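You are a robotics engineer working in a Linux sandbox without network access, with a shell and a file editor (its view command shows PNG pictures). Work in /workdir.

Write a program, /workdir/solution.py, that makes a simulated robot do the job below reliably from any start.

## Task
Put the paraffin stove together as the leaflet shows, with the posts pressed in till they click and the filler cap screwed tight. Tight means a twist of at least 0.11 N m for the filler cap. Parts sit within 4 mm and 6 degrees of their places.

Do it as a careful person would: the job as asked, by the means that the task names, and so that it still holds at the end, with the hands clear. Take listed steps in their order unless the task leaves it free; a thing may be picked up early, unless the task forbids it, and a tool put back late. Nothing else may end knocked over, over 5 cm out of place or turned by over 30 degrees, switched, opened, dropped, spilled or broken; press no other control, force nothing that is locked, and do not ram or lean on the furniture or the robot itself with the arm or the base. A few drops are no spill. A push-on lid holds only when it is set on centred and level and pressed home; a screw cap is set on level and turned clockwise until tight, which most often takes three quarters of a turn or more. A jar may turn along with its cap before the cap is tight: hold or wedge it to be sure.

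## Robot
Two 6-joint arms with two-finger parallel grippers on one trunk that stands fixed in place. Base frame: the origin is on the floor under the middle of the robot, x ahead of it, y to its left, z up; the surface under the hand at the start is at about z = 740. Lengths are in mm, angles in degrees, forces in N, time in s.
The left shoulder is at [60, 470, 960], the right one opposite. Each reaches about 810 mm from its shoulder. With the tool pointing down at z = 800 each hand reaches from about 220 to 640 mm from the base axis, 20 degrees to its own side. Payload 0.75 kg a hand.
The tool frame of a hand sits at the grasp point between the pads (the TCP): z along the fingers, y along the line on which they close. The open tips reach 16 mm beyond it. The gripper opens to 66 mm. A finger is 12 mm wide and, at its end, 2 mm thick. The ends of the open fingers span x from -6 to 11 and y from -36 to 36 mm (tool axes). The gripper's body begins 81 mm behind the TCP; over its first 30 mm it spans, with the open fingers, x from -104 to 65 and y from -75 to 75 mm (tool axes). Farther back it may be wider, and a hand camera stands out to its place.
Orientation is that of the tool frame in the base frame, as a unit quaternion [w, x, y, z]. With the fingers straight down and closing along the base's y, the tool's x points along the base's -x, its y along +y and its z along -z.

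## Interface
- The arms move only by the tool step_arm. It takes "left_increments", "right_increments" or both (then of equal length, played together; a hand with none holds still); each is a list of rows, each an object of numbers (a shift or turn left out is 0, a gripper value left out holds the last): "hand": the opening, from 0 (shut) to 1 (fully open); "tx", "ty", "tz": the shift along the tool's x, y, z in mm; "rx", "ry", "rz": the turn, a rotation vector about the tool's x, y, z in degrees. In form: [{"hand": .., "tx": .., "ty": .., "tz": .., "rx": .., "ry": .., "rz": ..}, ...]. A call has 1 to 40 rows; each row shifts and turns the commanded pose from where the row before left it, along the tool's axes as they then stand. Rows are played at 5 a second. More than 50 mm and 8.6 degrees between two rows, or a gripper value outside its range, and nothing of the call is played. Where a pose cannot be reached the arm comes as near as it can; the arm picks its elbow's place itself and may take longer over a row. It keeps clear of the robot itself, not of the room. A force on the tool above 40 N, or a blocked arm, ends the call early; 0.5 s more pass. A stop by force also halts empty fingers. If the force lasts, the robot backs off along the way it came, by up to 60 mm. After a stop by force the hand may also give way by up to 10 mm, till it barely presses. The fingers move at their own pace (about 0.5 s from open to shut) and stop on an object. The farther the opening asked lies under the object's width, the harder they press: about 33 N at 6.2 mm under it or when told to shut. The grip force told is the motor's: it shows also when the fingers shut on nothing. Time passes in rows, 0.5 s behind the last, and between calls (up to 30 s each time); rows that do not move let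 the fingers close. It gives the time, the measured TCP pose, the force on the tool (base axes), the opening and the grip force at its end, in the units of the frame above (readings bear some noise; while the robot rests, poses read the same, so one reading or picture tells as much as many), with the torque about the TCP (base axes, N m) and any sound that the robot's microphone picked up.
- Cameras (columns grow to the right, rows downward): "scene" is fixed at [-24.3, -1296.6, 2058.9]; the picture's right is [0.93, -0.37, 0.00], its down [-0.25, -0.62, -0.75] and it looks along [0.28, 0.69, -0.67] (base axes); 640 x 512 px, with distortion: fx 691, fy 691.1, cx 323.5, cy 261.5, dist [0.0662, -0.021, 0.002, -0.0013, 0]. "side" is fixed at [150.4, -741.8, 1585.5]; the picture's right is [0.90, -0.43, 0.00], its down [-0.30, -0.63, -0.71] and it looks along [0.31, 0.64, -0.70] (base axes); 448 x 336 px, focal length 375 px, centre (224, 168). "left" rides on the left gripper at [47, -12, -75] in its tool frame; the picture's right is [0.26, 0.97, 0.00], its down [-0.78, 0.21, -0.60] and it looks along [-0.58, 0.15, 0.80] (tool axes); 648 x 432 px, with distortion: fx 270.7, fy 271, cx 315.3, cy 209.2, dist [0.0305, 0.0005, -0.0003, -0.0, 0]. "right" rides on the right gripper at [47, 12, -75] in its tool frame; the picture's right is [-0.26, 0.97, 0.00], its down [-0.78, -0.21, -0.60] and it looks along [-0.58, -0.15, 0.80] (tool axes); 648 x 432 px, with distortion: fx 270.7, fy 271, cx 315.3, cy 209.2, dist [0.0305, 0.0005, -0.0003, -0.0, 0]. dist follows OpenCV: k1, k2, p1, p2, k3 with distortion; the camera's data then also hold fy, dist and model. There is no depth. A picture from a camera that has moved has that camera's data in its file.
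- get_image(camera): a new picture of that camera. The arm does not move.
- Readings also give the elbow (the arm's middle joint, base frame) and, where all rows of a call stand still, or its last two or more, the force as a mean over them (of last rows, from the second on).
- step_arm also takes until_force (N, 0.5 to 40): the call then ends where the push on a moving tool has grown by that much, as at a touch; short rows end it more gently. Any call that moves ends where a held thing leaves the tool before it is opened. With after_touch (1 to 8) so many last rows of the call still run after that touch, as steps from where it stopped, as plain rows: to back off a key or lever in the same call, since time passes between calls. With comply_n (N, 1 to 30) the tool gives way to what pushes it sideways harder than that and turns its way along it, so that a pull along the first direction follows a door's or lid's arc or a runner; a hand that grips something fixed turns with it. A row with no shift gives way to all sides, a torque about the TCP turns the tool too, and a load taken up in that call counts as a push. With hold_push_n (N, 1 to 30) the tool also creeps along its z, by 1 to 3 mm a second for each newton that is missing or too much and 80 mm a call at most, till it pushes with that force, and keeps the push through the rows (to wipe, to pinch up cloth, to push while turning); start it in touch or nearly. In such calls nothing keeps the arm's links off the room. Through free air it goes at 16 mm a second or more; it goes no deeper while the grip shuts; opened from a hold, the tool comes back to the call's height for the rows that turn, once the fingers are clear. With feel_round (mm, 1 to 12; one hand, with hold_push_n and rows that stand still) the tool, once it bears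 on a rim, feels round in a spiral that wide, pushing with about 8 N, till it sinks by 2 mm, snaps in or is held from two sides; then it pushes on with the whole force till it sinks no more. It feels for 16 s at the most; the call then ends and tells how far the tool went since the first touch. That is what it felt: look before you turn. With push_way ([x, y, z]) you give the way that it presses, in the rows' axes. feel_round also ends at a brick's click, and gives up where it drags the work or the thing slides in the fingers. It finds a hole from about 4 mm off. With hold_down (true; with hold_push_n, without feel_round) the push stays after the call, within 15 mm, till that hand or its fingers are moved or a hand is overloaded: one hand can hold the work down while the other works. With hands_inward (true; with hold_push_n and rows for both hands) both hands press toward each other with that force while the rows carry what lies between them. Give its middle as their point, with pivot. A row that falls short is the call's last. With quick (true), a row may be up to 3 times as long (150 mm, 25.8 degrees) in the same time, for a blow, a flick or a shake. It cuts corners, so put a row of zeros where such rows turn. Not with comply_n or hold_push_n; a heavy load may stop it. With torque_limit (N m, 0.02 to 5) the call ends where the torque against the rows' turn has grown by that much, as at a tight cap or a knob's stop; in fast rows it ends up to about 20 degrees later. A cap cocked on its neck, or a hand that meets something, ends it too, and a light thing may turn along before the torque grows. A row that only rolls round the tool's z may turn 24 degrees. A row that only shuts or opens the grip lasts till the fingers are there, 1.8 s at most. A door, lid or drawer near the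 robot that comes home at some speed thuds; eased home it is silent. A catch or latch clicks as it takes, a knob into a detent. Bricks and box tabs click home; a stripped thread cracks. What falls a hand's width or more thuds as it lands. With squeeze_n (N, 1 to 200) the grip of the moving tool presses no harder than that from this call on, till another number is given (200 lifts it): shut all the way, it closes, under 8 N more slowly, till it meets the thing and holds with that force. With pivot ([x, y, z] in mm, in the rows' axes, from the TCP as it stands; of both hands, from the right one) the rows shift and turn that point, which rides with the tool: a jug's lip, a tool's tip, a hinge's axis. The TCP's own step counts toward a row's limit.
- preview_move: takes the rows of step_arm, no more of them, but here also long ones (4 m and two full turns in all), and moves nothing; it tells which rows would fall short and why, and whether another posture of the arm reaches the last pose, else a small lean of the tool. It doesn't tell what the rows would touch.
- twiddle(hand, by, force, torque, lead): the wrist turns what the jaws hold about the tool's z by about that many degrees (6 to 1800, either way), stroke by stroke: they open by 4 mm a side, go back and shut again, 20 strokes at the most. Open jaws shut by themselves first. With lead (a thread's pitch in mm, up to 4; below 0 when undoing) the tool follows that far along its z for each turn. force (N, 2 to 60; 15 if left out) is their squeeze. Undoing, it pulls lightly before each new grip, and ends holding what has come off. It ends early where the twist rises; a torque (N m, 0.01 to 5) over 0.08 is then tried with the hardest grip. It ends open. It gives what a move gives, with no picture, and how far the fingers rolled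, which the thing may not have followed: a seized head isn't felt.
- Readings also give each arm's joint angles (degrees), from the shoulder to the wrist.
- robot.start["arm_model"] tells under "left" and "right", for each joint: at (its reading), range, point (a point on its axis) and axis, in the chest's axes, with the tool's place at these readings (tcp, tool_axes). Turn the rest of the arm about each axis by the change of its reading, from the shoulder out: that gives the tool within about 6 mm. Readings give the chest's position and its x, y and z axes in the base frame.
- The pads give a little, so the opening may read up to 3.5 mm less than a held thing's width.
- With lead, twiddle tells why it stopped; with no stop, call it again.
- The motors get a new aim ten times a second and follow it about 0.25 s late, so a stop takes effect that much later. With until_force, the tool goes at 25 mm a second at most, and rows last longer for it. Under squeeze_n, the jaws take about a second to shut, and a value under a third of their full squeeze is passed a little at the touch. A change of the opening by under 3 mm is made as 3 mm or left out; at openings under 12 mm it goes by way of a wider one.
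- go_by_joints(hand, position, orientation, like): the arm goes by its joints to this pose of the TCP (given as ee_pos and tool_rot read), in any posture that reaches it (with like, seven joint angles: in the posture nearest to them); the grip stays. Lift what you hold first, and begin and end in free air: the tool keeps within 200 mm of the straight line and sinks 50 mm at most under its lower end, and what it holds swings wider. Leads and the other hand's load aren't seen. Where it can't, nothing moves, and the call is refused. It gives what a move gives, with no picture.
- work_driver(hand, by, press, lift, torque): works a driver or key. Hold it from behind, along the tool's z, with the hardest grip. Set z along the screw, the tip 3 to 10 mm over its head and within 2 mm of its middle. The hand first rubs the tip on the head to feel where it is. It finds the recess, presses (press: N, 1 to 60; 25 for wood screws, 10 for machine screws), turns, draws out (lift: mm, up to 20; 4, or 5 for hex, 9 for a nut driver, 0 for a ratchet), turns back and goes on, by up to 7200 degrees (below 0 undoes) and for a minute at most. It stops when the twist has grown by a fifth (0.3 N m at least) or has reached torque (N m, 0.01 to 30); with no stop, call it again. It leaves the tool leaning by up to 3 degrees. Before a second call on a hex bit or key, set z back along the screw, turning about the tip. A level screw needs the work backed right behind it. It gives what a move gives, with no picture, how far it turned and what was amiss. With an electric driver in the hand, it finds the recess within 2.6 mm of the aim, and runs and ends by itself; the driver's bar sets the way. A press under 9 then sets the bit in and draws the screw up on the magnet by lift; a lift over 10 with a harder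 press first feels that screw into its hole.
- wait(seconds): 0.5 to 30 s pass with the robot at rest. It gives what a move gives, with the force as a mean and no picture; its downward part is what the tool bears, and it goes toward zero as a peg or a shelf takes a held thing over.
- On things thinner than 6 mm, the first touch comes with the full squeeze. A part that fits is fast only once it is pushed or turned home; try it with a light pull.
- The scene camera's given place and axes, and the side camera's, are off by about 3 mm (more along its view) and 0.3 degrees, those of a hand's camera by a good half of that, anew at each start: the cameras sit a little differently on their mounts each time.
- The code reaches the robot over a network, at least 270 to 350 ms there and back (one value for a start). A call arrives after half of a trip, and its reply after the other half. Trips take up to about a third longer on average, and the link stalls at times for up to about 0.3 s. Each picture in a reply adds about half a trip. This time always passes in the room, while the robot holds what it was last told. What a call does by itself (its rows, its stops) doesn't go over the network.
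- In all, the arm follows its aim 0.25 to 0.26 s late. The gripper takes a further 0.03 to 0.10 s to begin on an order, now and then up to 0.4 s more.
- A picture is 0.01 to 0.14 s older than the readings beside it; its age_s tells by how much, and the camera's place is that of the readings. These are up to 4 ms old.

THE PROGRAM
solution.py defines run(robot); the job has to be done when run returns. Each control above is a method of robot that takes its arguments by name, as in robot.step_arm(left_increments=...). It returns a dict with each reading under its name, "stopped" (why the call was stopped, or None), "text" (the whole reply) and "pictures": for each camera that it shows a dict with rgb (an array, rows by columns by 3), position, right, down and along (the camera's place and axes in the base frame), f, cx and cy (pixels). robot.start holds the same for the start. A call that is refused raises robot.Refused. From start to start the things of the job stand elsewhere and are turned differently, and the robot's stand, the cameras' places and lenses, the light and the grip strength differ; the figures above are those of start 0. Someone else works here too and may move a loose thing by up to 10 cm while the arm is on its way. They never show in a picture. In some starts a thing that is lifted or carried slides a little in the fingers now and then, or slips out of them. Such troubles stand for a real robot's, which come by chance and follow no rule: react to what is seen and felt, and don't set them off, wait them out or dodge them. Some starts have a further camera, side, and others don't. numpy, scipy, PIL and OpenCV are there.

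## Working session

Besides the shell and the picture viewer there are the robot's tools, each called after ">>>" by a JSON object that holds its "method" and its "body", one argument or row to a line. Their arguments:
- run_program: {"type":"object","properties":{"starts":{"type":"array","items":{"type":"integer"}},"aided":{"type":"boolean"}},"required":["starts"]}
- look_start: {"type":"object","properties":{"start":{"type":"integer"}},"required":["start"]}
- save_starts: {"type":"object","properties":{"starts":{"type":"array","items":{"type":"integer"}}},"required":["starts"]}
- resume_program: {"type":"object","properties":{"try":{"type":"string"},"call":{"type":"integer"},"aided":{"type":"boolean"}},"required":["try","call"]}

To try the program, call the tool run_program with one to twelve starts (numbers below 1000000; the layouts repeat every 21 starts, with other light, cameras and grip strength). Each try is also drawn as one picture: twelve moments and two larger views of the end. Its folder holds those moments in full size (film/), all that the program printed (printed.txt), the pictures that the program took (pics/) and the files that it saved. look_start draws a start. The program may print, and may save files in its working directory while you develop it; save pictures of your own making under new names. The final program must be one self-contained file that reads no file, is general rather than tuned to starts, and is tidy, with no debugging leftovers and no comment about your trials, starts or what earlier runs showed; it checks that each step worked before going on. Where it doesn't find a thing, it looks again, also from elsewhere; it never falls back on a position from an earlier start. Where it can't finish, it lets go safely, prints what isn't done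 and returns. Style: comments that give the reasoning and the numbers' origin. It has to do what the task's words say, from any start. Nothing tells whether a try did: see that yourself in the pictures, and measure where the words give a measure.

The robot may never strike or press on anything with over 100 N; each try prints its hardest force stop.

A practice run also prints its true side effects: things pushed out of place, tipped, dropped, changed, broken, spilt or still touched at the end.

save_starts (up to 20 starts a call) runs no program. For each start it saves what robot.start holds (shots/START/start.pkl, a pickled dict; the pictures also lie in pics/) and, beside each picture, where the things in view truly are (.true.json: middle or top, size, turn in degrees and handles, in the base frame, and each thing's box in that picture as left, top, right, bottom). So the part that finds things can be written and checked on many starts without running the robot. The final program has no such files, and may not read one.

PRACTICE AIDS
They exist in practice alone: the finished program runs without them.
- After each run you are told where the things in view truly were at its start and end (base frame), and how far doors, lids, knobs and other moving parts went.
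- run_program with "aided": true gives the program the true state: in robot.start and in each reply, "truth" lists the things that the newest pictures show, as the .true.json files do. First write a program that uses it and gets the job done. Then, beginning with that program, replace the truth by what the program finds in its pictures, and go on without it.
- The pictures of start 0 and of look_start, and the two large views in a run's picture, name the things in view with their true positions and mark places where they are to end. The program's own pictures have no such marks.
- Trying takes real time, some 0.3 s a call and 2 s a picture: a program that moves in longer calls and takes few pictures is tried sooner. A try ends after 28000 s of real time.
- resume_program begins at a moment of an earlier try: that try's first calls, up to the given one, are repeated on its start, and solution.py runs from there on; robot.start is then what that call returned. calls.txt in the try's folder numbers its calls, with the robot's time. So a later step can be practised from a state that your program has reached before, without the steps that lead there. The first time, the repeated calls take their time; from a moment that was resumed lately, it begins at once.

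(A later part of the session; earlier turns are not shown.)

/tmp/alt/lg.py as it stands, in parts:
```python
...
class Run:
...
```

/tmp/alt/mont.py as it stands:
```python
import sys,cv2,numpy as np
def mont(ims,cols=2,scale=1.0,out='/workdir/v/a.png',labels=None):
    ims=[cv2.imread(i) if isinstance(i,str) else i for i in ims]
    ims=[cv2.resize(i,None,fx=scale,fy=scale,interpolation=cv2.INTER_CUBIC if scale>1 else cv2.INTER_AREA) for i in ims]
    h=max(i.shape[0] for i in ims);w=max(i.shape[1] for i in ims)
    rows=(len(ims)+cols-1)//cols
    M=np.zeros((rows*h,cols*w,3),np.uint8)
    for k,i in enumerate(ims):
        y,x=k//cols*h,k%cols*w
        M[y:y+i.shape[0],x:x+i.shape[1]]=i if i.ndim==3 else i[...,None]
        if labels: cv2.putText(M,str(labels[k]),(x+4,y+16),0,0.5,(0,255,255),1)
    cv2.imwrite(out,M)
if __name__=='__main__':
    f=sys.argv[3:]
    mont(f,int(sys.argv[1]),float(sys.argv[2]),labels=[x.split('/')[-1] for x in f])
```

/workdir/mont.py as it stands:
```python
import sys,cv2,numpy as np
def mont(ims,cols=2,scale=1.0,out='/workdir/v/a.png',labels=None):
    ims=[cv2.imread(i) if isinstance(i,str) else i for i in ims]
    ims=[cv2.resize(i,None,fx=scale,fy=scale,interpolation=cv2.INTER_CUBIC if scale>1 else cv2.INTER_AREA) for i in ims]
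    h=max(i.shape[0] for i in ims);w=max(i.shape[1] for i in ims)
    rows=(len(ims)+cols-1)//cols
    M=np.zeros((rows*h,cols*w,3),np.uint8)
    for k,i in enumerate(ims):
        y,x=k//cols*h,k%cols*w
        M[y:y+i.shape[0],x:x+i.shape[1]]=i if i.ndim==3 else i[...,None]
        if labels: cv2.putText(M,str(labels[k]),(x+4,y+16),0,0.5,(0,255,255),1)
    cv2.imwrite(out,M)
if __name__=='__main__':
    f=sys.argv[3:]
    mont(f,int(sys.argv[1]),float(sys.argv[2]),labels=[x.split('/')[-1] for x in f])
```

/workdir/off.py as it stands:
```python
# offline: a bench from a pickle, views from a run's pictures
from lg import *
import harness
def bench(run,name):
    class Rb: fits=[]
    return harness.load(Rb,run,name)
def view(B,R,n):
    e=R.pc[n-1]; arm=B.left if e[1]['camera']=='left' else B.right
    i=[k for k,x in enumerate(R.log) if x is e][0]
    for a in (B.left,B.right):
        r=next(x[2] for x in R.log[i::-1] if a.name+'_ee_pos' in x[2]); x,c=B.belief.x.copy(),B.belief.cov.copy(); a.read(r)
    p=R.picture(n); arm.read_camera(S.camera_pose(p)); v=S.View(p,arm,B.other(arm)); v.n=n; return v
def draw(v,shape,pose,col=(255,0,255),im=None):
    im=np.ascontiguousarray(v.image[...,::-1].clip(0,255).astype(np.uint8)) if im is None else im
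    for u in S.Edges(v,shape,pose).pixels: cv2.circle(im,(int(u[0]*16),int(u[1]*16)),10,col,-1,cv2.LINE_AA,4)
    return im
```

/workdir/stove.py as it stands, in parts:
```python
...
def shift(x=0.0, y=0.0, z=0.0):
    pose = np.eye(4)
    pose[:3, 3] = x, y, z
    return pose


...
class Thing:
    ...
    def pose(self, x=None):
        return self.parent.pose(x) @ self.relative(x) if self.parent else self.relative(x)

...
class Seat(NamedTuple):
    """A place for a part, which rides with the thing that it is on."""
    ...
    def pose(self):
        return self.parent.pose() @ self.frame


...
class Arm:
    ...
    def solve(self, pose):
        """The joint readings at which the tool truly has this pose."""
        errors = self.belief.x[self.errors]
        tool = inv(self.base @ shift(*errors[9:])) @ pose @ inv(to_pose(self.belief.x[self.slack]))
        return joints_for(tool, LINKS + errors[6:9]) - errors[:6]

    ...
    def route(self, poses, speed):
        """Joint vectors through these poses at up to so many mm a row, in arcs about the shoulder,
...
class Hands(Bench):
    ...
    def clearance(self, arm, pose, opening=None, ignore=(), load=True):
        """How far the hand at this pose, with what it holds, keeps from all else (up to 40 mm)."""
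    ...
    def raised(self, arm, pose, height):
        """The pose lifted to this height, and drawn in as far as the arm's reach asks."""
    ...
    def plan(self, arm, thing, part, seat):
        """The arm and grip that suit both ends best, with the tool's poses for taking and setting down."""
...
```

```bash
cd /workdir && for k in 0 1 2 3 4 5 6 7; do echo "#### $k"; grep -v "evidence" runs/045_start$k/printed.txt | grep ">>\|Trying\|^plan\|^grasp\|!!" | cut -c1-130 | awk '{k=$0; gsub(/[-0-9. \[\]]+/,"",k); if(seen[k]++<2 || $1==">>") print}' | grep -v "plan flame\|heard: thud'\]$" | head -34; done
```

```text
#### 0
plan narrow sleeve right 11.7 32.0 [ 53.  54.  68. -25.  80. 134.] [49. 61. 36. -1. 53.  5.]
grasp [ 0.01  1.45 -0.96] opening 57.1 [0.46, 0.47]
>> DROP narrow sleeve row 8 at [ 411.17 -134.03  879.48]
Trying again, as the narrow sleeve slipped out.
plan narrow sleeve right 9.7 28.0 [42. 63. 58.  3. 89.  3.] [ 56.  55.  64. -80.  29.  97.]
grasp [0.42 0.42 0.91] opening 56.1 [0.26, 0.26]
>> OK narrow sleeve
plan wide sleeve right 3.6 38.0 [  1.  53.  70.  49.  53. -96.] [44. 56. 46.  3. 42. -1.]
>> DROP wide sleeve row 5 at [ 550.52 -317.07  878.46]
Trying again, as the wide sleeve slipped out.
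plan wide sleeve right 3.5 38.0 [  2.  55.  66.  48.  54. -94.] [44. 56. 46.  2. 42. -0.]
>> OK wide sleeve
plan heat jacket right 2.6 38.0 [ 18.  51.  73.  45.  30. -65.] [45. 53. 51. -8. 40. 16.]
>> DROP heat jacket row 3 at [ 550.71 -171.97  841.76]
Trying again, as the heat jacket slipped out.
plan heat jacket right 2.7 38.0 [ 20.  54.  68.  40.  31. -59.] [45. 53. 51. -7. 40. 15.]
>> OK heat jacket
>> DROP flame spreader row 3 at [299.55 -78.81 822.83]
Trying again, as the flame spreader slipped out.
>> OK flame spreader
#### 1
plan narrow sleeve right 12.0 26.0 [41. 37. 99. -1. 16.  3.] [48. 60. 37.  3. 56. -6.]
grasp [-1.68  0.03 -0.65] opening 56.9 [0.54, 0.54]
>> DROP narrow sleeve row 2 at [ 421.09 -163.84  832.24]
Trying again, as the narrow sleeve slipped out.
plan narrow sleeve right 0.8 28.0 [44. 63. 60. -0. 85.  2.] [  38.   55.   63.   78.   40. -100.]
Trying again, as the narrow sleeve is not where it should be.
Trying again, as the narrow sleeve is not where it should be.
>> FAIL narrow sleeve the narrow sleeve is not where it should be
plan wide sleeve right 12.4 32.0 [ -1.  41.  91.  44.  29. -75.] [45. 55. 47. -0. 45.  2.]
grasp [ 1.44  0.12 -0.4 ] opening 1.7 [0.53, 0.53]
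>> DROP wide sleeve row 3 at [ 532.46 -377.01  835.05]
Trying again, as the wide sleeve slipped out.
plan wide sleeve right 12.1 26.0 [ 18.  32. 105.   4.  16.  -4.] [53. 59. 36.  1. 57. -1.]
>> OK wide sleeve
plan heat jacket right 3.3 38.0 [ 42.  55.  68. -45.  34.  75.] [55. 50. 57. -0. 33.  1.]
>> DROP heat jacket row 4 at [ 560.08 -205.38  868.44]
Trying again, as the heat jacket slipped out.
plan heat jacket right 3.3 38.0 [ 41.  54.  70. -46.  33.  76.] [55. 51. 57. -1. 33.  2.]
>> OK heat jacket
>> DROP flame spreader row 15 at [ 350.01 -121.14  959.2 ]
Trying again, as the flame spreader slipped out.
Trying again, as the flame spreader was not found.
Trying again, as the flame spreader was not found.
>> FAIL flame spreader the flame spreader was not found
#### 2
plan narrow sleeve right 11.5 32.0 [ 53.  54.  68. -31.  72. 128.] [48. 61. 36.  2. 50. -1.]
grasp [ 1.77 -0.57  0.71] opening 56.4 [0.46, 0.47]
>> DROP narrow sleeve row 3 at [ 419.32 -164.41  827.46]
Trying again, as the narrow sleeve slipped out.
Trying again, as the narrow sleeve was not found.
Trying again, as the narrow sleeve was not found.
>> FAIL narrow sleeve the narrow sleeve was not found
plan wide sleeve right 12.0 32.0 [  3.  45.  84.  41.  34. -75.] [45. 59. 38. -3. 49.  7.]
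grasp [ 0.79 -1.26  1.1 ] opening 1.6 [0.54, 0.54]
>> DROP wide sleeve row 7 at [ 543.24 -328.14  930.92]
Trying again, as the wide sleeve slipped out.
plan wide sleeve right 13.7 44.0 [ 3. 62. 63. 19. 93. 26.] [45. 51. 58. -7. 23. 12.]
Trying again, as the wide sleeve is not where it should be.
Trying again, as the wide sleeve was not found.
Trying again, as the wide sleeve was not found.
Trying again, as the wide sleeve is not where it should be.
>> FAIL wide sleeve the wide sleeve is not where it should be
plan heat jacket right 12.4 32.0 [ 41.  50.  73. -31.  31.  57.] [52. 58. 41.  5. 49. -8.]
>> DROP heat jacket row 6 at [ 543.92 -186.16  930.06]
Trying again, as the heat jacket slipped out.
plan heat jacket right 12.9 38.0 [ 17.  53.  70.  41.  29. -61.] [43. 55. 48. -2. 38.  6.]
>> OK heat jacket
>> DROP flame spreader row 10 at [ 316.06 -146.85  957.71]
Trying again, as the flame spreader slipped out.
Trying again, as the flame spreader is not where it should be.
Trying again, as there is no way to handle the flame spreader.
Trying again, as there is no way to handle the flame spreader.
>> FAIL flame spreader there is no way to handle the flame spreader
#### 3
plan narrow sleeve right 11.5 32.0 [ 71.  55.  66. -31.  72. 121.] [48. 61. 36. -4. 50.  6.]
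grasp [ 0.93  0.23 -2.7 ] opening 56.8 [0.45, 0.45]
>> DROP narrow sleeve row 16 at [ 364.66  -48.36 1029.65]
Trying again, as the narrow sleeve slipped out.
plan narrow sleeve right 7.5 29.0 [47. 33. 50. 12. 68.  8.] [ 38.  67.  29.  40.  60. -69.]
Trying again, as the narrow sleeve is not where it should be.
Trying again, as the narrow sleeve is not where it should be.
Trying again, as the narrow sleeve was not found.
plan narrow sleeve right -inf
plan narrow sleeve left 11.0 36.0 [-20.  53.  83. -54.  37. -76.] [-37.  50.  68. -63.  29.  85.]
>> FAIL narrow sleeve the narrow sleeve is not where it should be
plan wide sleeve right 12.0 32.0 [  3.  45.  83.  39.  30. -69.] [44. 60. 36. -1. 51. -0.]
grasp [-0.82  0.61 -1.08] opening 0.8 [0.54, 0.54]
>> DROP wide sleeve row 6 at [ 562.07 -344.21  911.57]
Trying again, as the wide sleeve slipped out.
plan wide sleeve right 7.9 36.0 [ 39.  34. 118. -93.  20. -56.] [ 51.  50.  64. -60.  29.  75.]
Trying again, as the right hand has no free way.
Trying again, as the right hand has no free way.
>> FAIL wide sleeve the right hand has no free way
plan heat jacket right 12.6 38.0 [ 43.  56.  65. -43.  36.  70.] [ 51.  54.  49.   8.  38. -14.]
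>> DROP heat jacket row 3 at [ 554.07 -196.44  842.9 ]
Trying again, as the heat jacket slipped out.
plan heat jacket right 12.8 38.0 [ 41.  52.  72. -40.  27.  59.] [53. 56. 46. -1. 39. -1.]
>> OK heat jacket
>> DROP flame spreader row 5 at [ 353.73 -154.71  860.25]
Trying again, as the flame spreader slipped out.
Trying again, as the flame spreader is not where it should be.
Trying again, as there is no way to handle the flame spreader.
Trying again, as there is no way to handle the flame spreader.
>> FAIL flame spreader there is no way to handle the flame spreader
#### 4
plan narrow sleeve right 11.9 32.0 [ 49.  54.  68. -25.  77. 133.] [48. 56. 45. -1. 47. 10.]
grasp [ 0.15  1.46 -1.57] opening 56.9 [0.42, 0.42]
>> DROP narrow sleeve row 11 at [ 455.78 -121.95  878.39]
Trying again, as the narrow sleeve slipped out.
plan narrow sleeve right 1.0 28.0 [35. 56. 73. 13. 78. 19.] [ 58.  56.  62. -75.  41. 103.]
grasp [ 0.29  1.5  -0.73] opening 56.3 [0.29, 0.29]
>> OK narrow sleeve
plan wide sleeve right 4.2 38.0 [ 22.  50.  77. -46.  34.  82.] [51. 51. 54.  5. 37.  1.]
>> DROP wide sleeve row 6 at [ 591.45 -376.68  899.87]
Trying again, as the wide sleeve slipped out.
plan wide sleeve right 4.1 38.0 [ 21.  56.  65. -40.  61. 107.] [51. 52. 53.  5. 37.  0.]
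>> OK wide sleeve
plan heat jacket right 3.2 38.0 [ 38.  52.  72. -37.  28.  63.] [53. 51. 54.  3. 37.  4.]
>> DROP heat jacket row 7 at [ 570.   -202.58  957.61]
Trying again, as the heat jacket slipped out.
plan heat jacket right 3.2 38.0 [ 38.  53.  71. -35.  28.  61.] [53. 51. 54.  3. 37.  4.]
>> OK heat jacket
>> DROP flame spreader row 11 at [ 340.17 -149.9   957.45]
Trying again, as the flame spreader slipped out.
>> OK flame spreader
#### 5
plan narrow sleeve right 11.7 32.0 [  29.   50.   76.   34.   65. -118.] [49. 58. 42.  3. 48. -5.]
grasp [1.05 0.21 0.67] opening 56.3 [0.48, 0.48]
>> DROP narrow sleeve row 6 at [ 413.52 -146.51  877.8 ]
Trying again, as the narrow sleeve slipped out.
Trying again, as the narrow sleeve was not found.
plan narrow sleeve right -21.4 28.0 [-4. 69. 46. 29. 72. 70.] [  41.   53.   67.   85.   29. -100.]
plan narrow sleeve left -inf
Trying again, as there is no way to handle the narrow sleeve.
Trying again, as the narrow sleeve was not found.
>> FAIL narrow sleeve the narrow sleeve was not found
plan wide sleeve right 12.4 32.0 [ -2.  43.  88.  42.  32. -75.] [45. 56. 44. -1. 48.  3.]
grasp [-0.33 -1.12  1.04] opening 1.8 [0.42, 0.42]
>> DROP wide sleeve row 5 at [ 551.47 -385.5   872.82]
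Trying again, as the wide sleeve slipped out.
plan wide sleeve right 12.5 32.0 [ -2.  42.  89.  42.  32. -74.] [46. 57. 43. -1. 49.  3.]
>> OK wide sleeve
plan heat jacket right 2.4 38.0 [ 42.  52.  73. -48.  34.  79.] [ 53.  51.  56.  10.  36. -16.]
>> DROP heat jacket row 3 at [ 543.74 -209.74  836.63]
Trying again, as the heat jacket slipped out.
plan heat jacket right 2.5 38.0 [ 42.  52.  74. -48.  34.  79.] [ 53.  51.  56.  10.  36. -16.]
>> OK heat jacket
>> DROP flame spreader row 5 at [ 312.71 -151.84  848.93]
Trying again, as the flame spreader slipped out.
Trying again, as the flame spreader is not where it should be.
Trying again, as there is no way to handle the flame spreader.
Trying again, as there is no way to handle the flame spreader.
>> FAIL flame spreader there is no way to handle the flame spreader
#### 6
plan narrow sleeve right 11.8 32.0 [  31.   52.   73.   34.   66. -118.] [53. 56. 46. -4. 46.  5.]
grasp [ 0.92 -0.04  0.12] opening 56.9 [0.5, 0.5]
>> DROP narrow sleeve row 6 at [ 416.94 -135.99  878.69]
  [57] !! step_arm None ['heard: thud, thud, thud']
Trying again, as the narrow sleeve slipped out.
Trying again, as the narrow sleeve was not found.
Trying again, as the narrow sleeve was not found.
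>> FAIL narrow sleeve the narrow sleeve was not found
plan wide sleeve right 12.4 32.0 [ -1.  41.  90.  43.  31. -78.] [47. 55. 46. -0. 47. -3.]
grasp [-2.37 -0.4   0.34] opening 0.9 [0.47, 0.47]
>> DROP wide sleeve row 3 at [ 536.4  -377.18  831.1 ]
Trying again, as the wide sleeve slipped out.
plan wide sleeve right 12.3 32.0 [ -0.  40.  93.  44.  30. -79.] [48. 55. 45. -0. 48. -2.]
>> OK wide sleeve
plan heat jacket right 2.8 38.0 [ 16.  51.  74.  44.  30. -71.] [46. 52. 54.  2. 37. -5.]
>> DROP heat jacket row 7 at [ 555.79 -205.91  953.61]
Trying again, as the heat jacket slipped out.
plan heat jacket right 2.7 38.0 [ 12.  56.  65.  45.  53. -96.] [46. 51. 54.  2. 36. -5.]
>> OK heat jacket
>> DROP flame spreader row 11 at [ 322.86 -127.1   958.08]
Trying again, as the flame spreader slipped out.
Trying again, as the flame spreader is not where it should be.
Trying again, as there is no way to handle the flame spreader.
Trying again, as there is no way to handle the flame spreader.
>> FAIL flame spreader there is no way to handle the flame spreader
#### 7
plan narrow sleeve right 11.4 38.0 [  27.   56.   67.   29.   83. -138.] [50. 60. 40. -7. 43.  6.]
grasp [ 1.48 -0.18  0.89] opening 56.9 [0.54, 0.54]
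>> DROP narrow sleeve row 2 at [ 404.53 -192.49  808.79]
Trying again, as the narrow sleeve slipped out.
plan narrow sleeve right 11.4 38.0 [  27.   57.   65.   29.   84. -137.] [50. 61. 39. -7. 43.  6.]
grasp [-0.13  0.83 -0.62] opening 56.9 [0.54, 0.54]
>> OK narrow sleeve
plan wide sleeve right 2.7 38.0 [  3.  48.  80.  48.  31. -80.] [45. 59. 40. -2. 44. -1.]
>> DROP wide sleeve row 3 at [ 582.94 -343.06  828.35]
Trying again, as the wide sleeve slipped out.
plan wide sleeve right 2.2 38.0 [  -1.   53.   71.   45.   54. -102.] [45. 61. 37. -2. 45. -1.]
>> OK wide sleeve
plan heat jacket right 0.7 38.0 [ 41.  53.  71. -42.  29.  60.] [54. 59. 41. -1. 43. -2.]
>> DROP heat jacket row 4 at [ 568.83 -193.33  861.98]
Trying again, as the heat jacket slipped out.
plan heat jacket right 0.6 38.0 [ 42.  52.  72. -43.  29.  61.] [ 52.  57.  45.  10.  42. -20.]
>> OK heat jacket
>> DROP flame spreader row 9 at [ 297.6  -144.93  942.94]
Trying again, as the flame spreader slipped out.
>> OK flame spreader
```

```bash
cd /workdir && for k in 0 1 2 3 4 5 6 7; do echo $k $(stat -c %y runs/045_start$k/state_s0.pkl runs/045_start$k/log.pkl | cut -c12-19); done; grep -v "evidence .* 0.15 1 -" runs/045_start1/printed.txt | sed -n '/DROP narrow/,/FAIL narrow/p' | cut -c1-200 | head -70
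```

```text
0 02:00:00 02:14:22
1 02:00:01 02:35:45
2 01:59:30 03:14:50
3 01:59:31 02:32:35
4 02:00:02 02:14:48
5 01:59:54 03:01:19
6 01:59:45 02:57:31
7 01:59:45 02:14:15
>> DROP narrow sleeve row 2 at [ 421.09 -163.84  832.24]
Trying again, as the narrow sleeve slipped out.
  guess narrow sleeve [ 349.81 -197.2   739.26] 90.0 41.4 [ 379.59 -170.16  768.39] 90.0
  guess narrow sleeve [ 350.31 -197.21  739.28] 90.0 42.5 [ 379.69 -170.11  768.41] 90.0
  guess narrow sleeve [ 349.96 -197.54  739.27] 90.0 43.7 [ 320.57 -224.18  768.16] 90.0
plan narrow sleeve right 0.8 28.0 [44. 63. 60. -0. 85.  2.] [  38.   55.   63.   78.   40. -100.]
Trying again, as the narrow sleeve is not where it should be.
  guess narrow sleeve [ 350.67 -195.59  739.26] 90.0 68.8 [ 321.22 -222.71  768.14] 90.0
  guess narrow sleeve [ 350.99 -194.91  739.28] 90.0 68.9 [ 321.18 -222.44  768.15] 90.0
  guess narrow sleeve [ 351.01 -195.83  739.27] 90.0 69.1 [ 321.28 -222.76  768.14] 90.0
plan narrow sleeve right 0.7 28.0 [44. 63. 59. -0. 85.  2.] [  38.   56.   62.   78.   40. -100.]
Trying again, as the narrow sleeve is not where it should be.
  guess narrow sleeve [ 350.48 -196.06  739.28] 90.0 65.1 [ 321.15 -223.22  768.16] 90.0
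  guess narrow sleeve [ 351.2  -195.01  739.3 ] 90.0 65.1 [ 321.18 -222.9   768.17] 90.0
  guess narrow sleeve [ 351.44 -196.23  739.28] 90.0 65.5 [ 321.33 -223.31  768.16] 90.0
plan narrow sleeve right 0.8 28.0 [44. 63. 59. -0. 85.  2.] [  38.   56.   62.   78.   40. -100.]
Trying again, as the narrow sleeve is not where it should be.
  guess narrow sleeve [ 350.47 -195.94  739.27] 90.0 66.5 [ 321.12 -222.98  768.15] 90.0
  guess narrow sleeve [ 351.03 -195.62  739.28] 90.0 66.7 [ 321.22 -222.97  768.16] 90.0
  guess narrow sleeve [ 351.15 -196.22  739.27] 90.0 67.8 [ 321.32 -223.13  768.15] 90.0
plan narrow sleeve right 0.8 28.0 [44. 63. 59. -0. 85.  2.] [  38.   56.   62.   78.   40. -100.]
Trying again, as the narrow sleeve is not where it should be.
   evidence narrow sleeve 1 -1 5.0 best 3.0
  guess narrow sleeve [ 321.33 -223.1   757.14] 0.0 5.0 [ 326.74 -212.38  753.09] 20.0
  guess narrow sleeve [ 350.75 -196.06  739.29] 90.0 67.2 [ 321.39 -223.32  768.17] 90.0
  guess narrow sleeve [ 351.22 -195.32  739.31] 90.0 66.4 [ 321.42 -223.15  768.18] 90.0
  guess narrow sleeve [ 351.44 -196.25  739.29] 90.0 66.7 [ 321.49 -223.41  768.17] 90.0
plan narrow sleeve right 0.8 28.0 [44. 63. 59. -0. 85.  2.] [  38.   56.   62.   78.   40. -100.]
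   evidence narrow sleeve 0.15 1 0.0 best 3.0
Trying again, as the narrow sleeve is not where it should be.
  guess narrow sleeve [ 350.81 -196.15  739.32] 90.0 70.1 [ 321.44 -223.36  768.21] 90.0
  guess narrow sleeve [ 351.3  -195.49  739.33] 90.0 69.9 [ 321.46 -223.25  768.22] 90.0
  guess narrow sleeve [ 351.29 -196.52  739.33] 90.0 70.1 [ 321.62 -223.61  768.21] 90.0
plan narrow sleeve right 0.9 28.0 [44. 63. 59. -0. 85.  2.] [  38.   56.   62.   78.   40. -100.]
Trying again, as the narrow sleeve is not where it should be.
  guess narrow sleeve [ 350.91 -196.17  739.33] 90.0 64.5 [ 321.69 -223.2   768.21] 90.0
  guess narrow sleeve [ 351.33 -195.41  739.34] 90.0 63.8 [ 321.7  -223.07  768.22] 90.0
  guess narrow sleeve [ 351.73 -196.29  739.33] 90.0 65.4 [ 321.88 -223.29  768.22] 90.0
plan narrow sleeve right 0.9 28.0 [44. 63. 59. -0. 85.  2.] [  38.   56.   62.   78.   40. -100.]
>> FAIL narrow sleeve the narrow sleeve is not where it should be
```

```bash
cd /workdir && cat > tr.py <<'E'
# truth track of a thing through a run's pictures
from lg import *
def truth_at(R,n,name):
    r=R.pc[n-1][2]
    return [t for t in r.get('truth',[]) if t['name']==name]
if __name__=='__main__':
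    import sys
    R=Run(sys.argv[1]); last=None
    for n in range(int(sys.argv[3]),min(int(sys.argv[4]),len(R.pc))+1):
        t=truth_at(R,n,sys.argv[2]); i=[k for k,x in enumerate(R.log) if x is R.pc[n-1]][0]
        print(n,i,R.pc[n-1][1]['camera'],t and {k:v for k,v in t[0].items() if k not in('name',)})
E
python3 tr.py 045_start1 "narrow sleeve" 24 50 | cut -c1-250
```

```text
24 69 right {'centre': [353.0, -193.0, 772.0], 'size': [58.0, 58.0, 80.0], 'yaw': -47.0, 'tilt': 86, 'foot_top_z': [738.0, 806.0]}
25 71 right {'centre': [353.0, -193.0, 772.0], 'size': [58.0, 58.0, 80.0], 'yaw': -47.0, 'tilt': 86, 'foot_top_z': [738.0, 806.0]}
26 73 right {'centre': [353.0, -193.0, 772.0], 'size': [58.0, 58.0, 80.0], 'yaw': -47.0, 'tilt': 86, 'foot_top_z': [738.0, 806.0]}
27 76 right {'centre': [353.0, -193.0, 772.0], 'size': [58.0, 58.0, 80.0], 'yaw': -47.0, 'tilt': 86, 'foot_top_z': [738.0, 806.0]}
28 81 right {'centre': [353.0, -193.0, 772.0], 'size': [58.0, 58.0, 80.0], 'yaw': -47.0, 'tilt': 86, 'foot_top_z': [738.0, 806.0]}
29 83 right {'centre': [353.0, -193.0, 772.0], 'size': [58.0, 58.0, 80.0], 'yaw': -47.0, 'tilt': 86, 'foot_top_z': [738.0, 806.0]}
30 85 right {'centre': [353.0, -193.0, 772.0], 'size': [58.0, 58.0, 80.0], 'yaw': -47.0, 'tilt': 86, 'foot_top_z': [738.0, 806.0]}
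31 88 right {'centre': [353.0, -193.0, 772.0], 'size': [58.0, 58.0, 80.0], 'yaw': -47.0, 'tilt': 86, 'foot_top_z': [738.0, 806.0]}
32 94 right {'centre': [353.0, -193.0, 772.0], 'size': [58.0, 58.0, 80.0], 'yaw': -47.0, 'tilt': 86, 'foot_top_z': [738.0, 806.0]}
33 96 right {'centre': [353.0, -193.0, 772.0], 'size': [58.0, 58.0, 80.0], 'yaw': -47.0, 'tilt': 86, 'foot_top_z': [738.0, 806.0]}
34 98 right {'centre': [353.0, -193.0, 772.0], 'size': [58.0, 58.0, 80.0], 'yaw': -47.0, 'tilt': 86, 'foot_top_z': [738.0, 806.0]}
35 101 right {'centre': [353.0, -193.0, 772.0], 'size': [58.0, 58.0, 80.0], 'yaw': -47.0, 'tilt': 86, 'foot_top_z': [738.0, 806.0]}
36 107 right {'centre': [353.0, -193.0, 772.0], 'size': [58.0, 58.0, 80.0], 'yaw': -47.0, 'tilt': 86, 'foot_top_z': [738.0, 806.0]}
37 109 right {'centre': [353.0, -193.0, 772.0], 'size': [58.0, 58.0, 80.0], 'yaw': -47.0, 'tilt': 86, 'foot_top_z': [738.0, 806.0]}
38 111 right {'centre': [353.0, -193.0, 772.0], 'size': [58.0, 58.0, 80.0], 'yaw': -47.0, 'tilt': 86, 'foot_top_z': [738.0, 806.0]}
39 114 right {'centre': [353.0, -193.0, 772.0], 'size': [58.0, 58.0, 80.0], 'yaw': -47.0, 'tilt': 86, 'foot_top_z': [738.0, 806.0]}
40 120 right {'centre': [353.0, -193.0, 772.0], 'size': [58.0, 58.0, 80.0], 'yaw': -47.0, 'tilt': 86, 'foot_top_z': [738.0, 806.0]}
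41 122 right {'centre': [353.0, -193.0, 772.0], 'size': [58.0, 58.0, 80.0], 'yaw': -47.0, 'tilt': 86, 'foot_top_z': [738.0, 806.0]}
42 124 right {'centre': [353.0, -193.0, 772.0], 'size': [58.0, 58.0, 80.0], 'yaw': -47.0, 'tilt': 86, 'foot_top_z': [738.0, 806.0]}
43 127 right {'centre': [353.0, -193.0, 772.0], 'size': [58.0, 58.0, 80.0], 'yaw': -47.0, 'tilt': 86, 'foot_top_z': [738.0, 806.0]}
44 133 right {'centre': [353.0, -193.0, 772.0], 'size': [58.0, 58.0, 80.0], 'yaw': -47.0, 'tilt': 86, 'foot_top_z': [738.0, 806.0]}
45 135 right {'centre': [353.0, -193.0, 772.0], 'size': [58.0, 58.0, 80.0], 'yaw': -47.0, 'tilt': 86, 'foot_top_z': [738.0, 806.0]}
46 137 right {'centre': [353.0, -193.0, 772.0], 'size': [58.0, 58.0, 80.0], 'yaw': -47.0, 'tilt': 86, 'foot_top_z': [738.0, 806.0]}
47 140 right {'centre': [353.0, -193.0, 772.0], 'size': [58.0, 58.0, 80.0], 'yaw': -47.0, 'tilt': 86, 'foot_top_z': [738.0, 806.0]}
48 146 right {'centre': [353.0, -193.0, 772.0], 'size': [58.0, 58.0, 80.0], 'yaw': -47.0, 'tilt': 86, 'foot_top_z': [738.0, 806.0]}
49 148 right {'centre': [353.0, -193.0, 772.0], 'size': [58.0, 58.0, 80.0], 'yaw': -47.0, 'tilt': 86, 'foot_top_z': [738.0, 806.0]}
50 150 right {'centre': [353.0, -193.0, 772.0], 'size': [58.0, 58.0, 80.0], 'yaw': -47.0, 'tilt': 86, 'foot_top_z': [738.0, 806.0]}
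```

```bash
cd /workdir && cat mont.py; cat > t63.py <<'E'
from tr import *
import re
for k,name in ((1,'flame spreader'),(2,'narrow sleeve'),(2,'wide sleeve'),(3,'narrow sleeve'),(3,'wide sleeve'),(5,'narrow sleeve'),(6,'narrow sleeve'),(0,'narrow sleeve'),(4,'narrow sleeve')):
    R=Run(f'045_start{k}'); last=None; print('##',k,name)
    for n in range(1,len(R.pc)+1):
        t=truth_at(R,n,name)
        if t:
            s=(tuple(t[0]['centre']),t[0].get('tilt'),t[0]['yaw'])
            if last is None or np.abs(np.subtract(s[0],last[0])).max()>2.5 : print('   ',n,s); last=s
E
python3 t63.py
```

```text
import sys,cv2,numpy as np
def mont(ims,cols=2,scale=1.0,out='/workdir/v/a.png',labels=None):
    ims=[cv2.imread(i) if isinstance(i,str) else i for i in ims]
    ims=[cv2.resize(i,None,fx=scale,fy=scale,interpolation=cv2.INTER_CUBIC if scale>1 else cv2.INTER_AREA) for i in ims]
    h=max(i.shape[0] for i in ims);w=max(i.shape[1] for i in ims)
    rows=(len(ims)+cols-1)//cols
    M=np.zeros((rows*h,cols*w,3),np.uint8)
    for k,i in enumerate(ims):
        y,x=k//cols*h,k%cols*w
        M[y:y+i.shape[0],x:x+i.shape[1]]=i if i.ndim==3 else i[...,None]
        if labels: cv2.putText(M,str(labels[k]),(x+4,y+16),0,0.5,(0,255,255),1)
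    cv2.imwrite(out,M)
if __name__=='__main__':
    f=sys.argv[3:]
    mont(f,int(sys.argv[1]),float(sys.argv[2]),labels=[x.split('/')[-1] for x in f])
## 1 flame spreader
    1 ((315.0, -161.0, 752.0), 0, -96.0)
    83 ((367.0, -190.0, 752.0), 0, -123.0)
## 2 narrow sleeve
    1 ((423.0, -165.0, 780.0), 0, -72.0)
    24 ((373.0, -268.0, 772.0), 95, -19.0)
## 2 wide sleeve
    1 ((545.0, -336.0, 780.0), 0, -86.0)
    256 ((546.0, -335.0, 827.0), 0, -87.0)
    257 ((438.0, -328.0, 793.0), 97, -116.0)
## 3 narrow sleeve
    1 ((317.0, -59.0, 780.0), 0, -91.0)
    24 ((361.0, -250.0, 772.0), 84, -45.0)
## 3 wide sleeve
    1 ((565.0, -340.0, 780.0), 0, -92.0)
    109 ((567.0, -338.0, 828.0), 0, -95.0)
    110 ((466.0, -322.0, 792.0), 84, -87.0)
## 5 narrow sleeve
    1 ((408.0, -160.0, 780.0), 0, -79.0)
    24 ((219.0, -253.0, 767.0), 79, -96.0)
    84 ((222.0, -253.0, 767.0), 67, -104.0)
## 6 narrow sleeve
    1 ((411.0, -146.0, 780.0), 0, -90.0)
    24 ((-702.0, -363.0, 29.0), 90, -17.0)
## 0 narrow sleeve
    1 ((385.0, -161.0, 780.0), 0, -94.0)
    24 ((348.0, -187.0, 769.0), 90, -50.0)
    28 ((493.0, 38.0, 918.0), 179, -30.0)
    30 ((493.0, 39.0, 909.0), 180, -30.0)
    45 ((493.0, 39.0, 872.0), 180, -30.0)
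## 4 narrow sleeve
    1 ((422.0, -185.0, 780.0), 0, -109.0)
    24 ((332.0, -212.0, 769.0), 90, -75.0)
    28 ((495.0, 19.0, 917.0), 2, -38.0)
    30 ((492.0, 20.0, 907.0), 0, -38.0)
    32 ((495.0, 20.0, 872.0), 0, -38.0)
```

```bash
cd /workdir && cat > t64.py <<'E'
from off import *
from tr import truth_at
S.log=print
B=bench('045_start3','wide'); th=B.wide; print(th.pose(),th.lost, B.narrow.lost,B.narrow.pose()[:3,3])
seat=S.Seat(B.tank,S.shift(z=92))
arm,take,put=B.plan(B.right,th,S.WIDE_PART,seat)
goal=take@S.shift(z=-55); print(arm.q,arm.solve(goal),B.clearance(arm,goal,22))
start=arm.pose()
for h in (None,1040,1100,1160):
    way=[goal] if h is None else [B.raised(arm,start,h),B.raised(arm,goal,h),goal]
    P=np.array(arm.route(way,25)); print(h,P.min(0),P.max(0),np.abs(np.diff(P,axis=0)).max(),min(B.clearance(arm,arm.pose(q=q),66) for q in P))
E
python3 t64.py; sed -n '/DROP wide/,/FAIL wide/p' runs/045_start3/printed.txt | grep -v evidence | cut -c1-170 | head -30
```

```text
[[   0.     -0.     -1.    504.34]
 [   0.     -1.      0.   -326.09]
 [  -1.     -0.     -0.    786.75]
 [   0.      0.      0.      1.  ]] False True [ 331.89 -279.65  767.69]
plan wide sleeve right 7.9 36.0 [ 39.  34. 118. -93.  20. -56.] [ 51.  50.  64. -60.  29.  75.]
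[ 26.24  -9.1  104.21   0.58  68.57  -2.89] [ 42.76  22.67 122.84 -75.57  22.88 -71.14] 19.77563024701044
None [ 26.28  -9.06 104.23 -75.57  22.88 -72.72] [ 43.1   22.67 122.84   0.53  68.54  -3.05] 3.005946003348683 19.775630247010326
1040 [  26.26   -9.08   98.15  -75.57   22.88 -125.83] [ 43.09  22.67 122.84   0.55  70.96  -2.98] 4.386538972675893 19.754410791680925
1100 [  26.24   -9.33   86.93  -75.57   22.88 -132.8 ] [ 43.1   22.67 122.84   0.58  82.24  -2.84] 4.517967248643188 19.756428700942706
1160 [  26.24   -9.32   73.23  -75.57   22.88 -138.75] [ 43.09  22.67 122.84   0.58  93.67  -2.79] 4.902229812518243 19.75199892800174
>> DROP wide sleeve row 6 at [ 562.07 -344.21  911.57]
  [271] !! step_arm None ['heard: thud']
Trying again, as the wide sleeve slipped out.
  guess wide sleeve [ 464.08 -327.12  738.72] 90.0 22.5 [ 504.34 -326.09  786.75] 90.0
plan wide sleeve right 7.9 36.0 [ 39.  34. 118. -93.  20. -56.] [ 51.  50.  64. -60.  29.  75.]
making room for right
Trying again, as the right hand has no free way.
plan wide sleeve right 7.9 36.0 [ 39.  34. 118. -93.  20. -56.] [ 51.  50.  64. -60.  29.  75.]
making room for right
Trying again, as the right hand has no free way.
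plan wide sleeve right 7.9 36.0 [ 39.  34. 118. -93.  20. -56.] [ 51.  50.  64. -60.  29.  75.]
making room for right
Trying again, as the right hand has no free way.
plan wide sleeve right 7.9 36.0 [ 39.  34. 118. -93.  20. -56.] [ 51.  50.  64. -60.  29.  75.]
making room for right
Trying again, as the right hand has no free way.
plan wide sleeve right 7.9 36.0 [ 39.  34. 118. -93.  20. -56.] [ 51.  50.  64. -60.  29.  75.]
making room for right
Trying again, as the right hand has no free way.
plan wide sleeve right 7.9 36.0 [ 39.  34. 118. -93.  20. -56.] [ 51.  50.  64. -60.  29.  75.]
making room for right
Trying again, as the right hand has no free way.
plan wide sleeve right 7.9 36.0 [ 39.  34. 118. -93.  20. -56.] [ 51.  50.  64. -60.  29.  75.]
making room for right
>> FAIL wide sleeve the right hand has no free way
```

```bash
cd /workdir && ls && wc -l src/*.py && cat build.py && cat whole_wrapper.py && cat harness.py
```

```text
__pycache__
build.py
dev.py
dry.py
e1.py
e2.py
e3.py
ed.py
fake.py
final.py
harness.py
kin.py
ld.py
lg.py
lib_true.py
mont.py
off.py
ov.py
pics
plot.py
rep.sh
runs
shots
solution.py
src
src_037
src_043
src_044
start0
stove.py
t1.py
t10.py
t11.py
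t12.py
t13.py
t14.py
t15.py
t16.py
t17.py
t18.py
t19.py
t2.py
t20.py
t21.py
t22.py
t23.py
t24.py
t25.py
t26.py
t27.py
t28.py
t29.py
t3.py
t30.py
t31.py
t32.py
t33.py
t34.py
t35.py
t36.py
t37.py
t38.py
t39.py
t4.py
t40.py
t41.py
t42.py
t43.py
t44.py
t45.py
t5.py
t50.py
t51.py
t52.py
t53.py
t6.py
t60.py
t61.py
t62.py
t63.py
t64.py
t7.py
t8.py
t9.py
tr.py
v
vis0.py
whole_wrapper.py
  168 src/a_geo.py
   56 src/b_parts.py
   87 src/c_belief.py
  281 src/d_arm.py
  275 src/e_vision.py
  222 src/f_bench.py
  500 src/g_hands.py
  182 src/h_steps.py
 1771 total
import glob,re
s='\n\n'.join(open(f).read().rstrip('\n')+'\n' for f in sorted(glob.glob('/workdir/src/*.py')))
open('/workdir/stove.py','w').write(s)
t=''.join(l for l in s.splitlines(True) if not l.rstrip().endswith('# dev') and not l.lstrip().startswith('log('))
t=re.sub(r'\n\n\n(    +)',r'\n\n\1',t)
open('/workdir/final.py','w').write(t)
import sys; sys.path.insert(0,'/workdir')
import harness
def run(robot): harness.go(robot,harness.whole)
# dev only: logs calls and fits
import pickle,time,os,traceback,numpy as np
import stove as S
np.set_printoptions(precision=2,suppress=True,linewidth=200)
class Proxy:
    def __init__(s,robot):
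        s._r=robot; s.start=robot.start; s.Refused=robot.Refused; s.log=[('start',{},s.strip(robot.start))]; s.npic=0; s.fits=[]; s.t=0; s.truth=robot.start.get('truth')
    def strip(s,r):
        r=dict(r)
        if r.get('pictures'): r['pictures']={k:{a:b for a,b in v.items() if a!='rgb'} for k,v in r['pictures'].items()}
        return r
    def __getattr__(s,n):
        f=getattr(s._r,n)
        def call(**kw):
            r=f(**kw); s.log.append((n,kw,s.strip(r))); s.t=r.get('t',s.t)
            if n=='get_image': s.npic+=1; s.truth=r.get('truth',s.truth)
            extra=[l for l in r['text'].split('\n') if l and not any(l.startswith(k) for k in ('t:','left_','right_','chest','left joints','right joints'))] if n!='get_image' else []
            if r.get('stopped') or extra: print(f'  [{len(s.log)-1}] !!',n,r['stopped'],extra)
            return r
        return call
def hook(px):
    m0=S.match; ph0=S.Bench.photo
    def photo(self,arm):
        LAST[:]=[self]; v=ph0(self,arm); v.n=px.npic; v.call=len(px.log)-1; return v
    S.Bench.photo=photo
    c0=S.Bench.compare
    def compare(self,view,thing,guess=None):
        sc,cnt,l=c0(self,view,thing,guess); C=S.inv(view.pose())
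        px.fits.append(dict(n=view.n,call=view.call,arm=view.arm.name,name=thing.name,shape=thing.shape,pose=C@thing.pose(),prior=l[1],change=l[2],info=l[3],score=sc,count=cnt,others=[(o.shape,C@o.pose()) for o in self.known([thing])],free=np.packbits(view.free>0),cam=view.pose(),guess=guess))
        return sc,cnt,l
    S.Bench.compare=compare
LAST=[]
def dump():
    if LAST: save(LAST[-1],'end')
def go(robot,f):
    px=Proxy(robot); hook(px); t=time.time()
    try: f(px)
    except S.Trouble as e: print('TROUBLE',e); dump()
    except Exception: traceback.print_exc(); dump()
    finally:
        pickle.dump(dict(log=px.log,fits=px.fits),open('log.pkl','wb')); print('real %.0fs cpu %.0fs calls %d'%(time.time()-t,time.process_time(),len(px.log)))

class P(pickle.Pickler):
    def persistent_id(s,o): return 'robot' if isinstance(o,Proxy) else None
def save(B,name):
    B.calls=getattr(B,'calls0',0)+len(B.robot.log)-1
    with open(f'state_{name}.pkl','wb') as f: P(f).dump(B)
    print(f'== saved {name} at call {B.calls} t={B.robot.t}')
def load(robot,run,name):
    import glob
    class U(pickle.Unpickler):
        def persistent_load(s,i): return robot
    B=U(open(sorted(glob.glob(f'/workdir/runs/{run}*'))[0]+f'/state_{name}.pkl','rb')).load(); B.calls0=B.calls
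    if not hasattr(B,'attempt'): B.attempt=0; B.random=np.random.default_rng(0)
    for t in B.things+[B.table]:
        for k,v in (('marks',[]),('origin',None),('clicked',False)):
            if not hasattr(t,k): setattr(t,k,v)
        if t.shape: t.shape.is_rod=t.shape.top>10*t.shape.radius
    return B
def resume(robot,run,name):
    B=load(robot,run,name); L,R=B.left,B.right
    if not hasattr(B.tank,'lost'):
        for t in B.things+[B.table]: t.lost=t.parent is None and t is not B.table
        B.wicks.period=B.posts.period=180
        L.pair=R.pair=L,R
        for a in (L,R): a.read(robot.start); a.anchored=False; a.least_opening=0
    return B
def whole(robot,B=None,first=0,last=99):
    B=B or S.Assembly(robot)
    for t in B.things:
        pass
    for k,(name,step) in enumerate(B.steps()):
        if k<first or k>last: continue
        step(); save(B,'s%d'%k)
    B.persist(B.finish)

def inject(B,names,rng,span=(0.1,0.6)):
    """the named parts are let slip once each, somewhere on the first carry"""
    todo=set(names); t0=S.Hands.travel
    def travel(s,arm,goal,width=None,first=True):
        if arm.held and arm.held.name in todo:
            todo.discard(arm.held.name); f0=arm.follow
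            def follow(path,width=None):
                del arm.follow
                k=max(2,int(len(path)*rng.uniform(*span))); path=path[:k+3]; o=arm.opening
                cmds=[q-arm.lag(q,0) for q in path]
                print('>> DROP',arm.held.name,'row',k,'at',(arm.pose(q=path[min(k,len(path)-1)])@arm.held.relative())[:3,3])
                arm.send(cmds+[cmds[-1]]*3,[None]*(len(cmds)-3)+[min(o+8,66),None,None,None,0])
                raise S.Trouble('not dropped?')
            arm.follow=follow
        return t0(s,arm,goal,width,first)
    S.Hands.travel=travel
```

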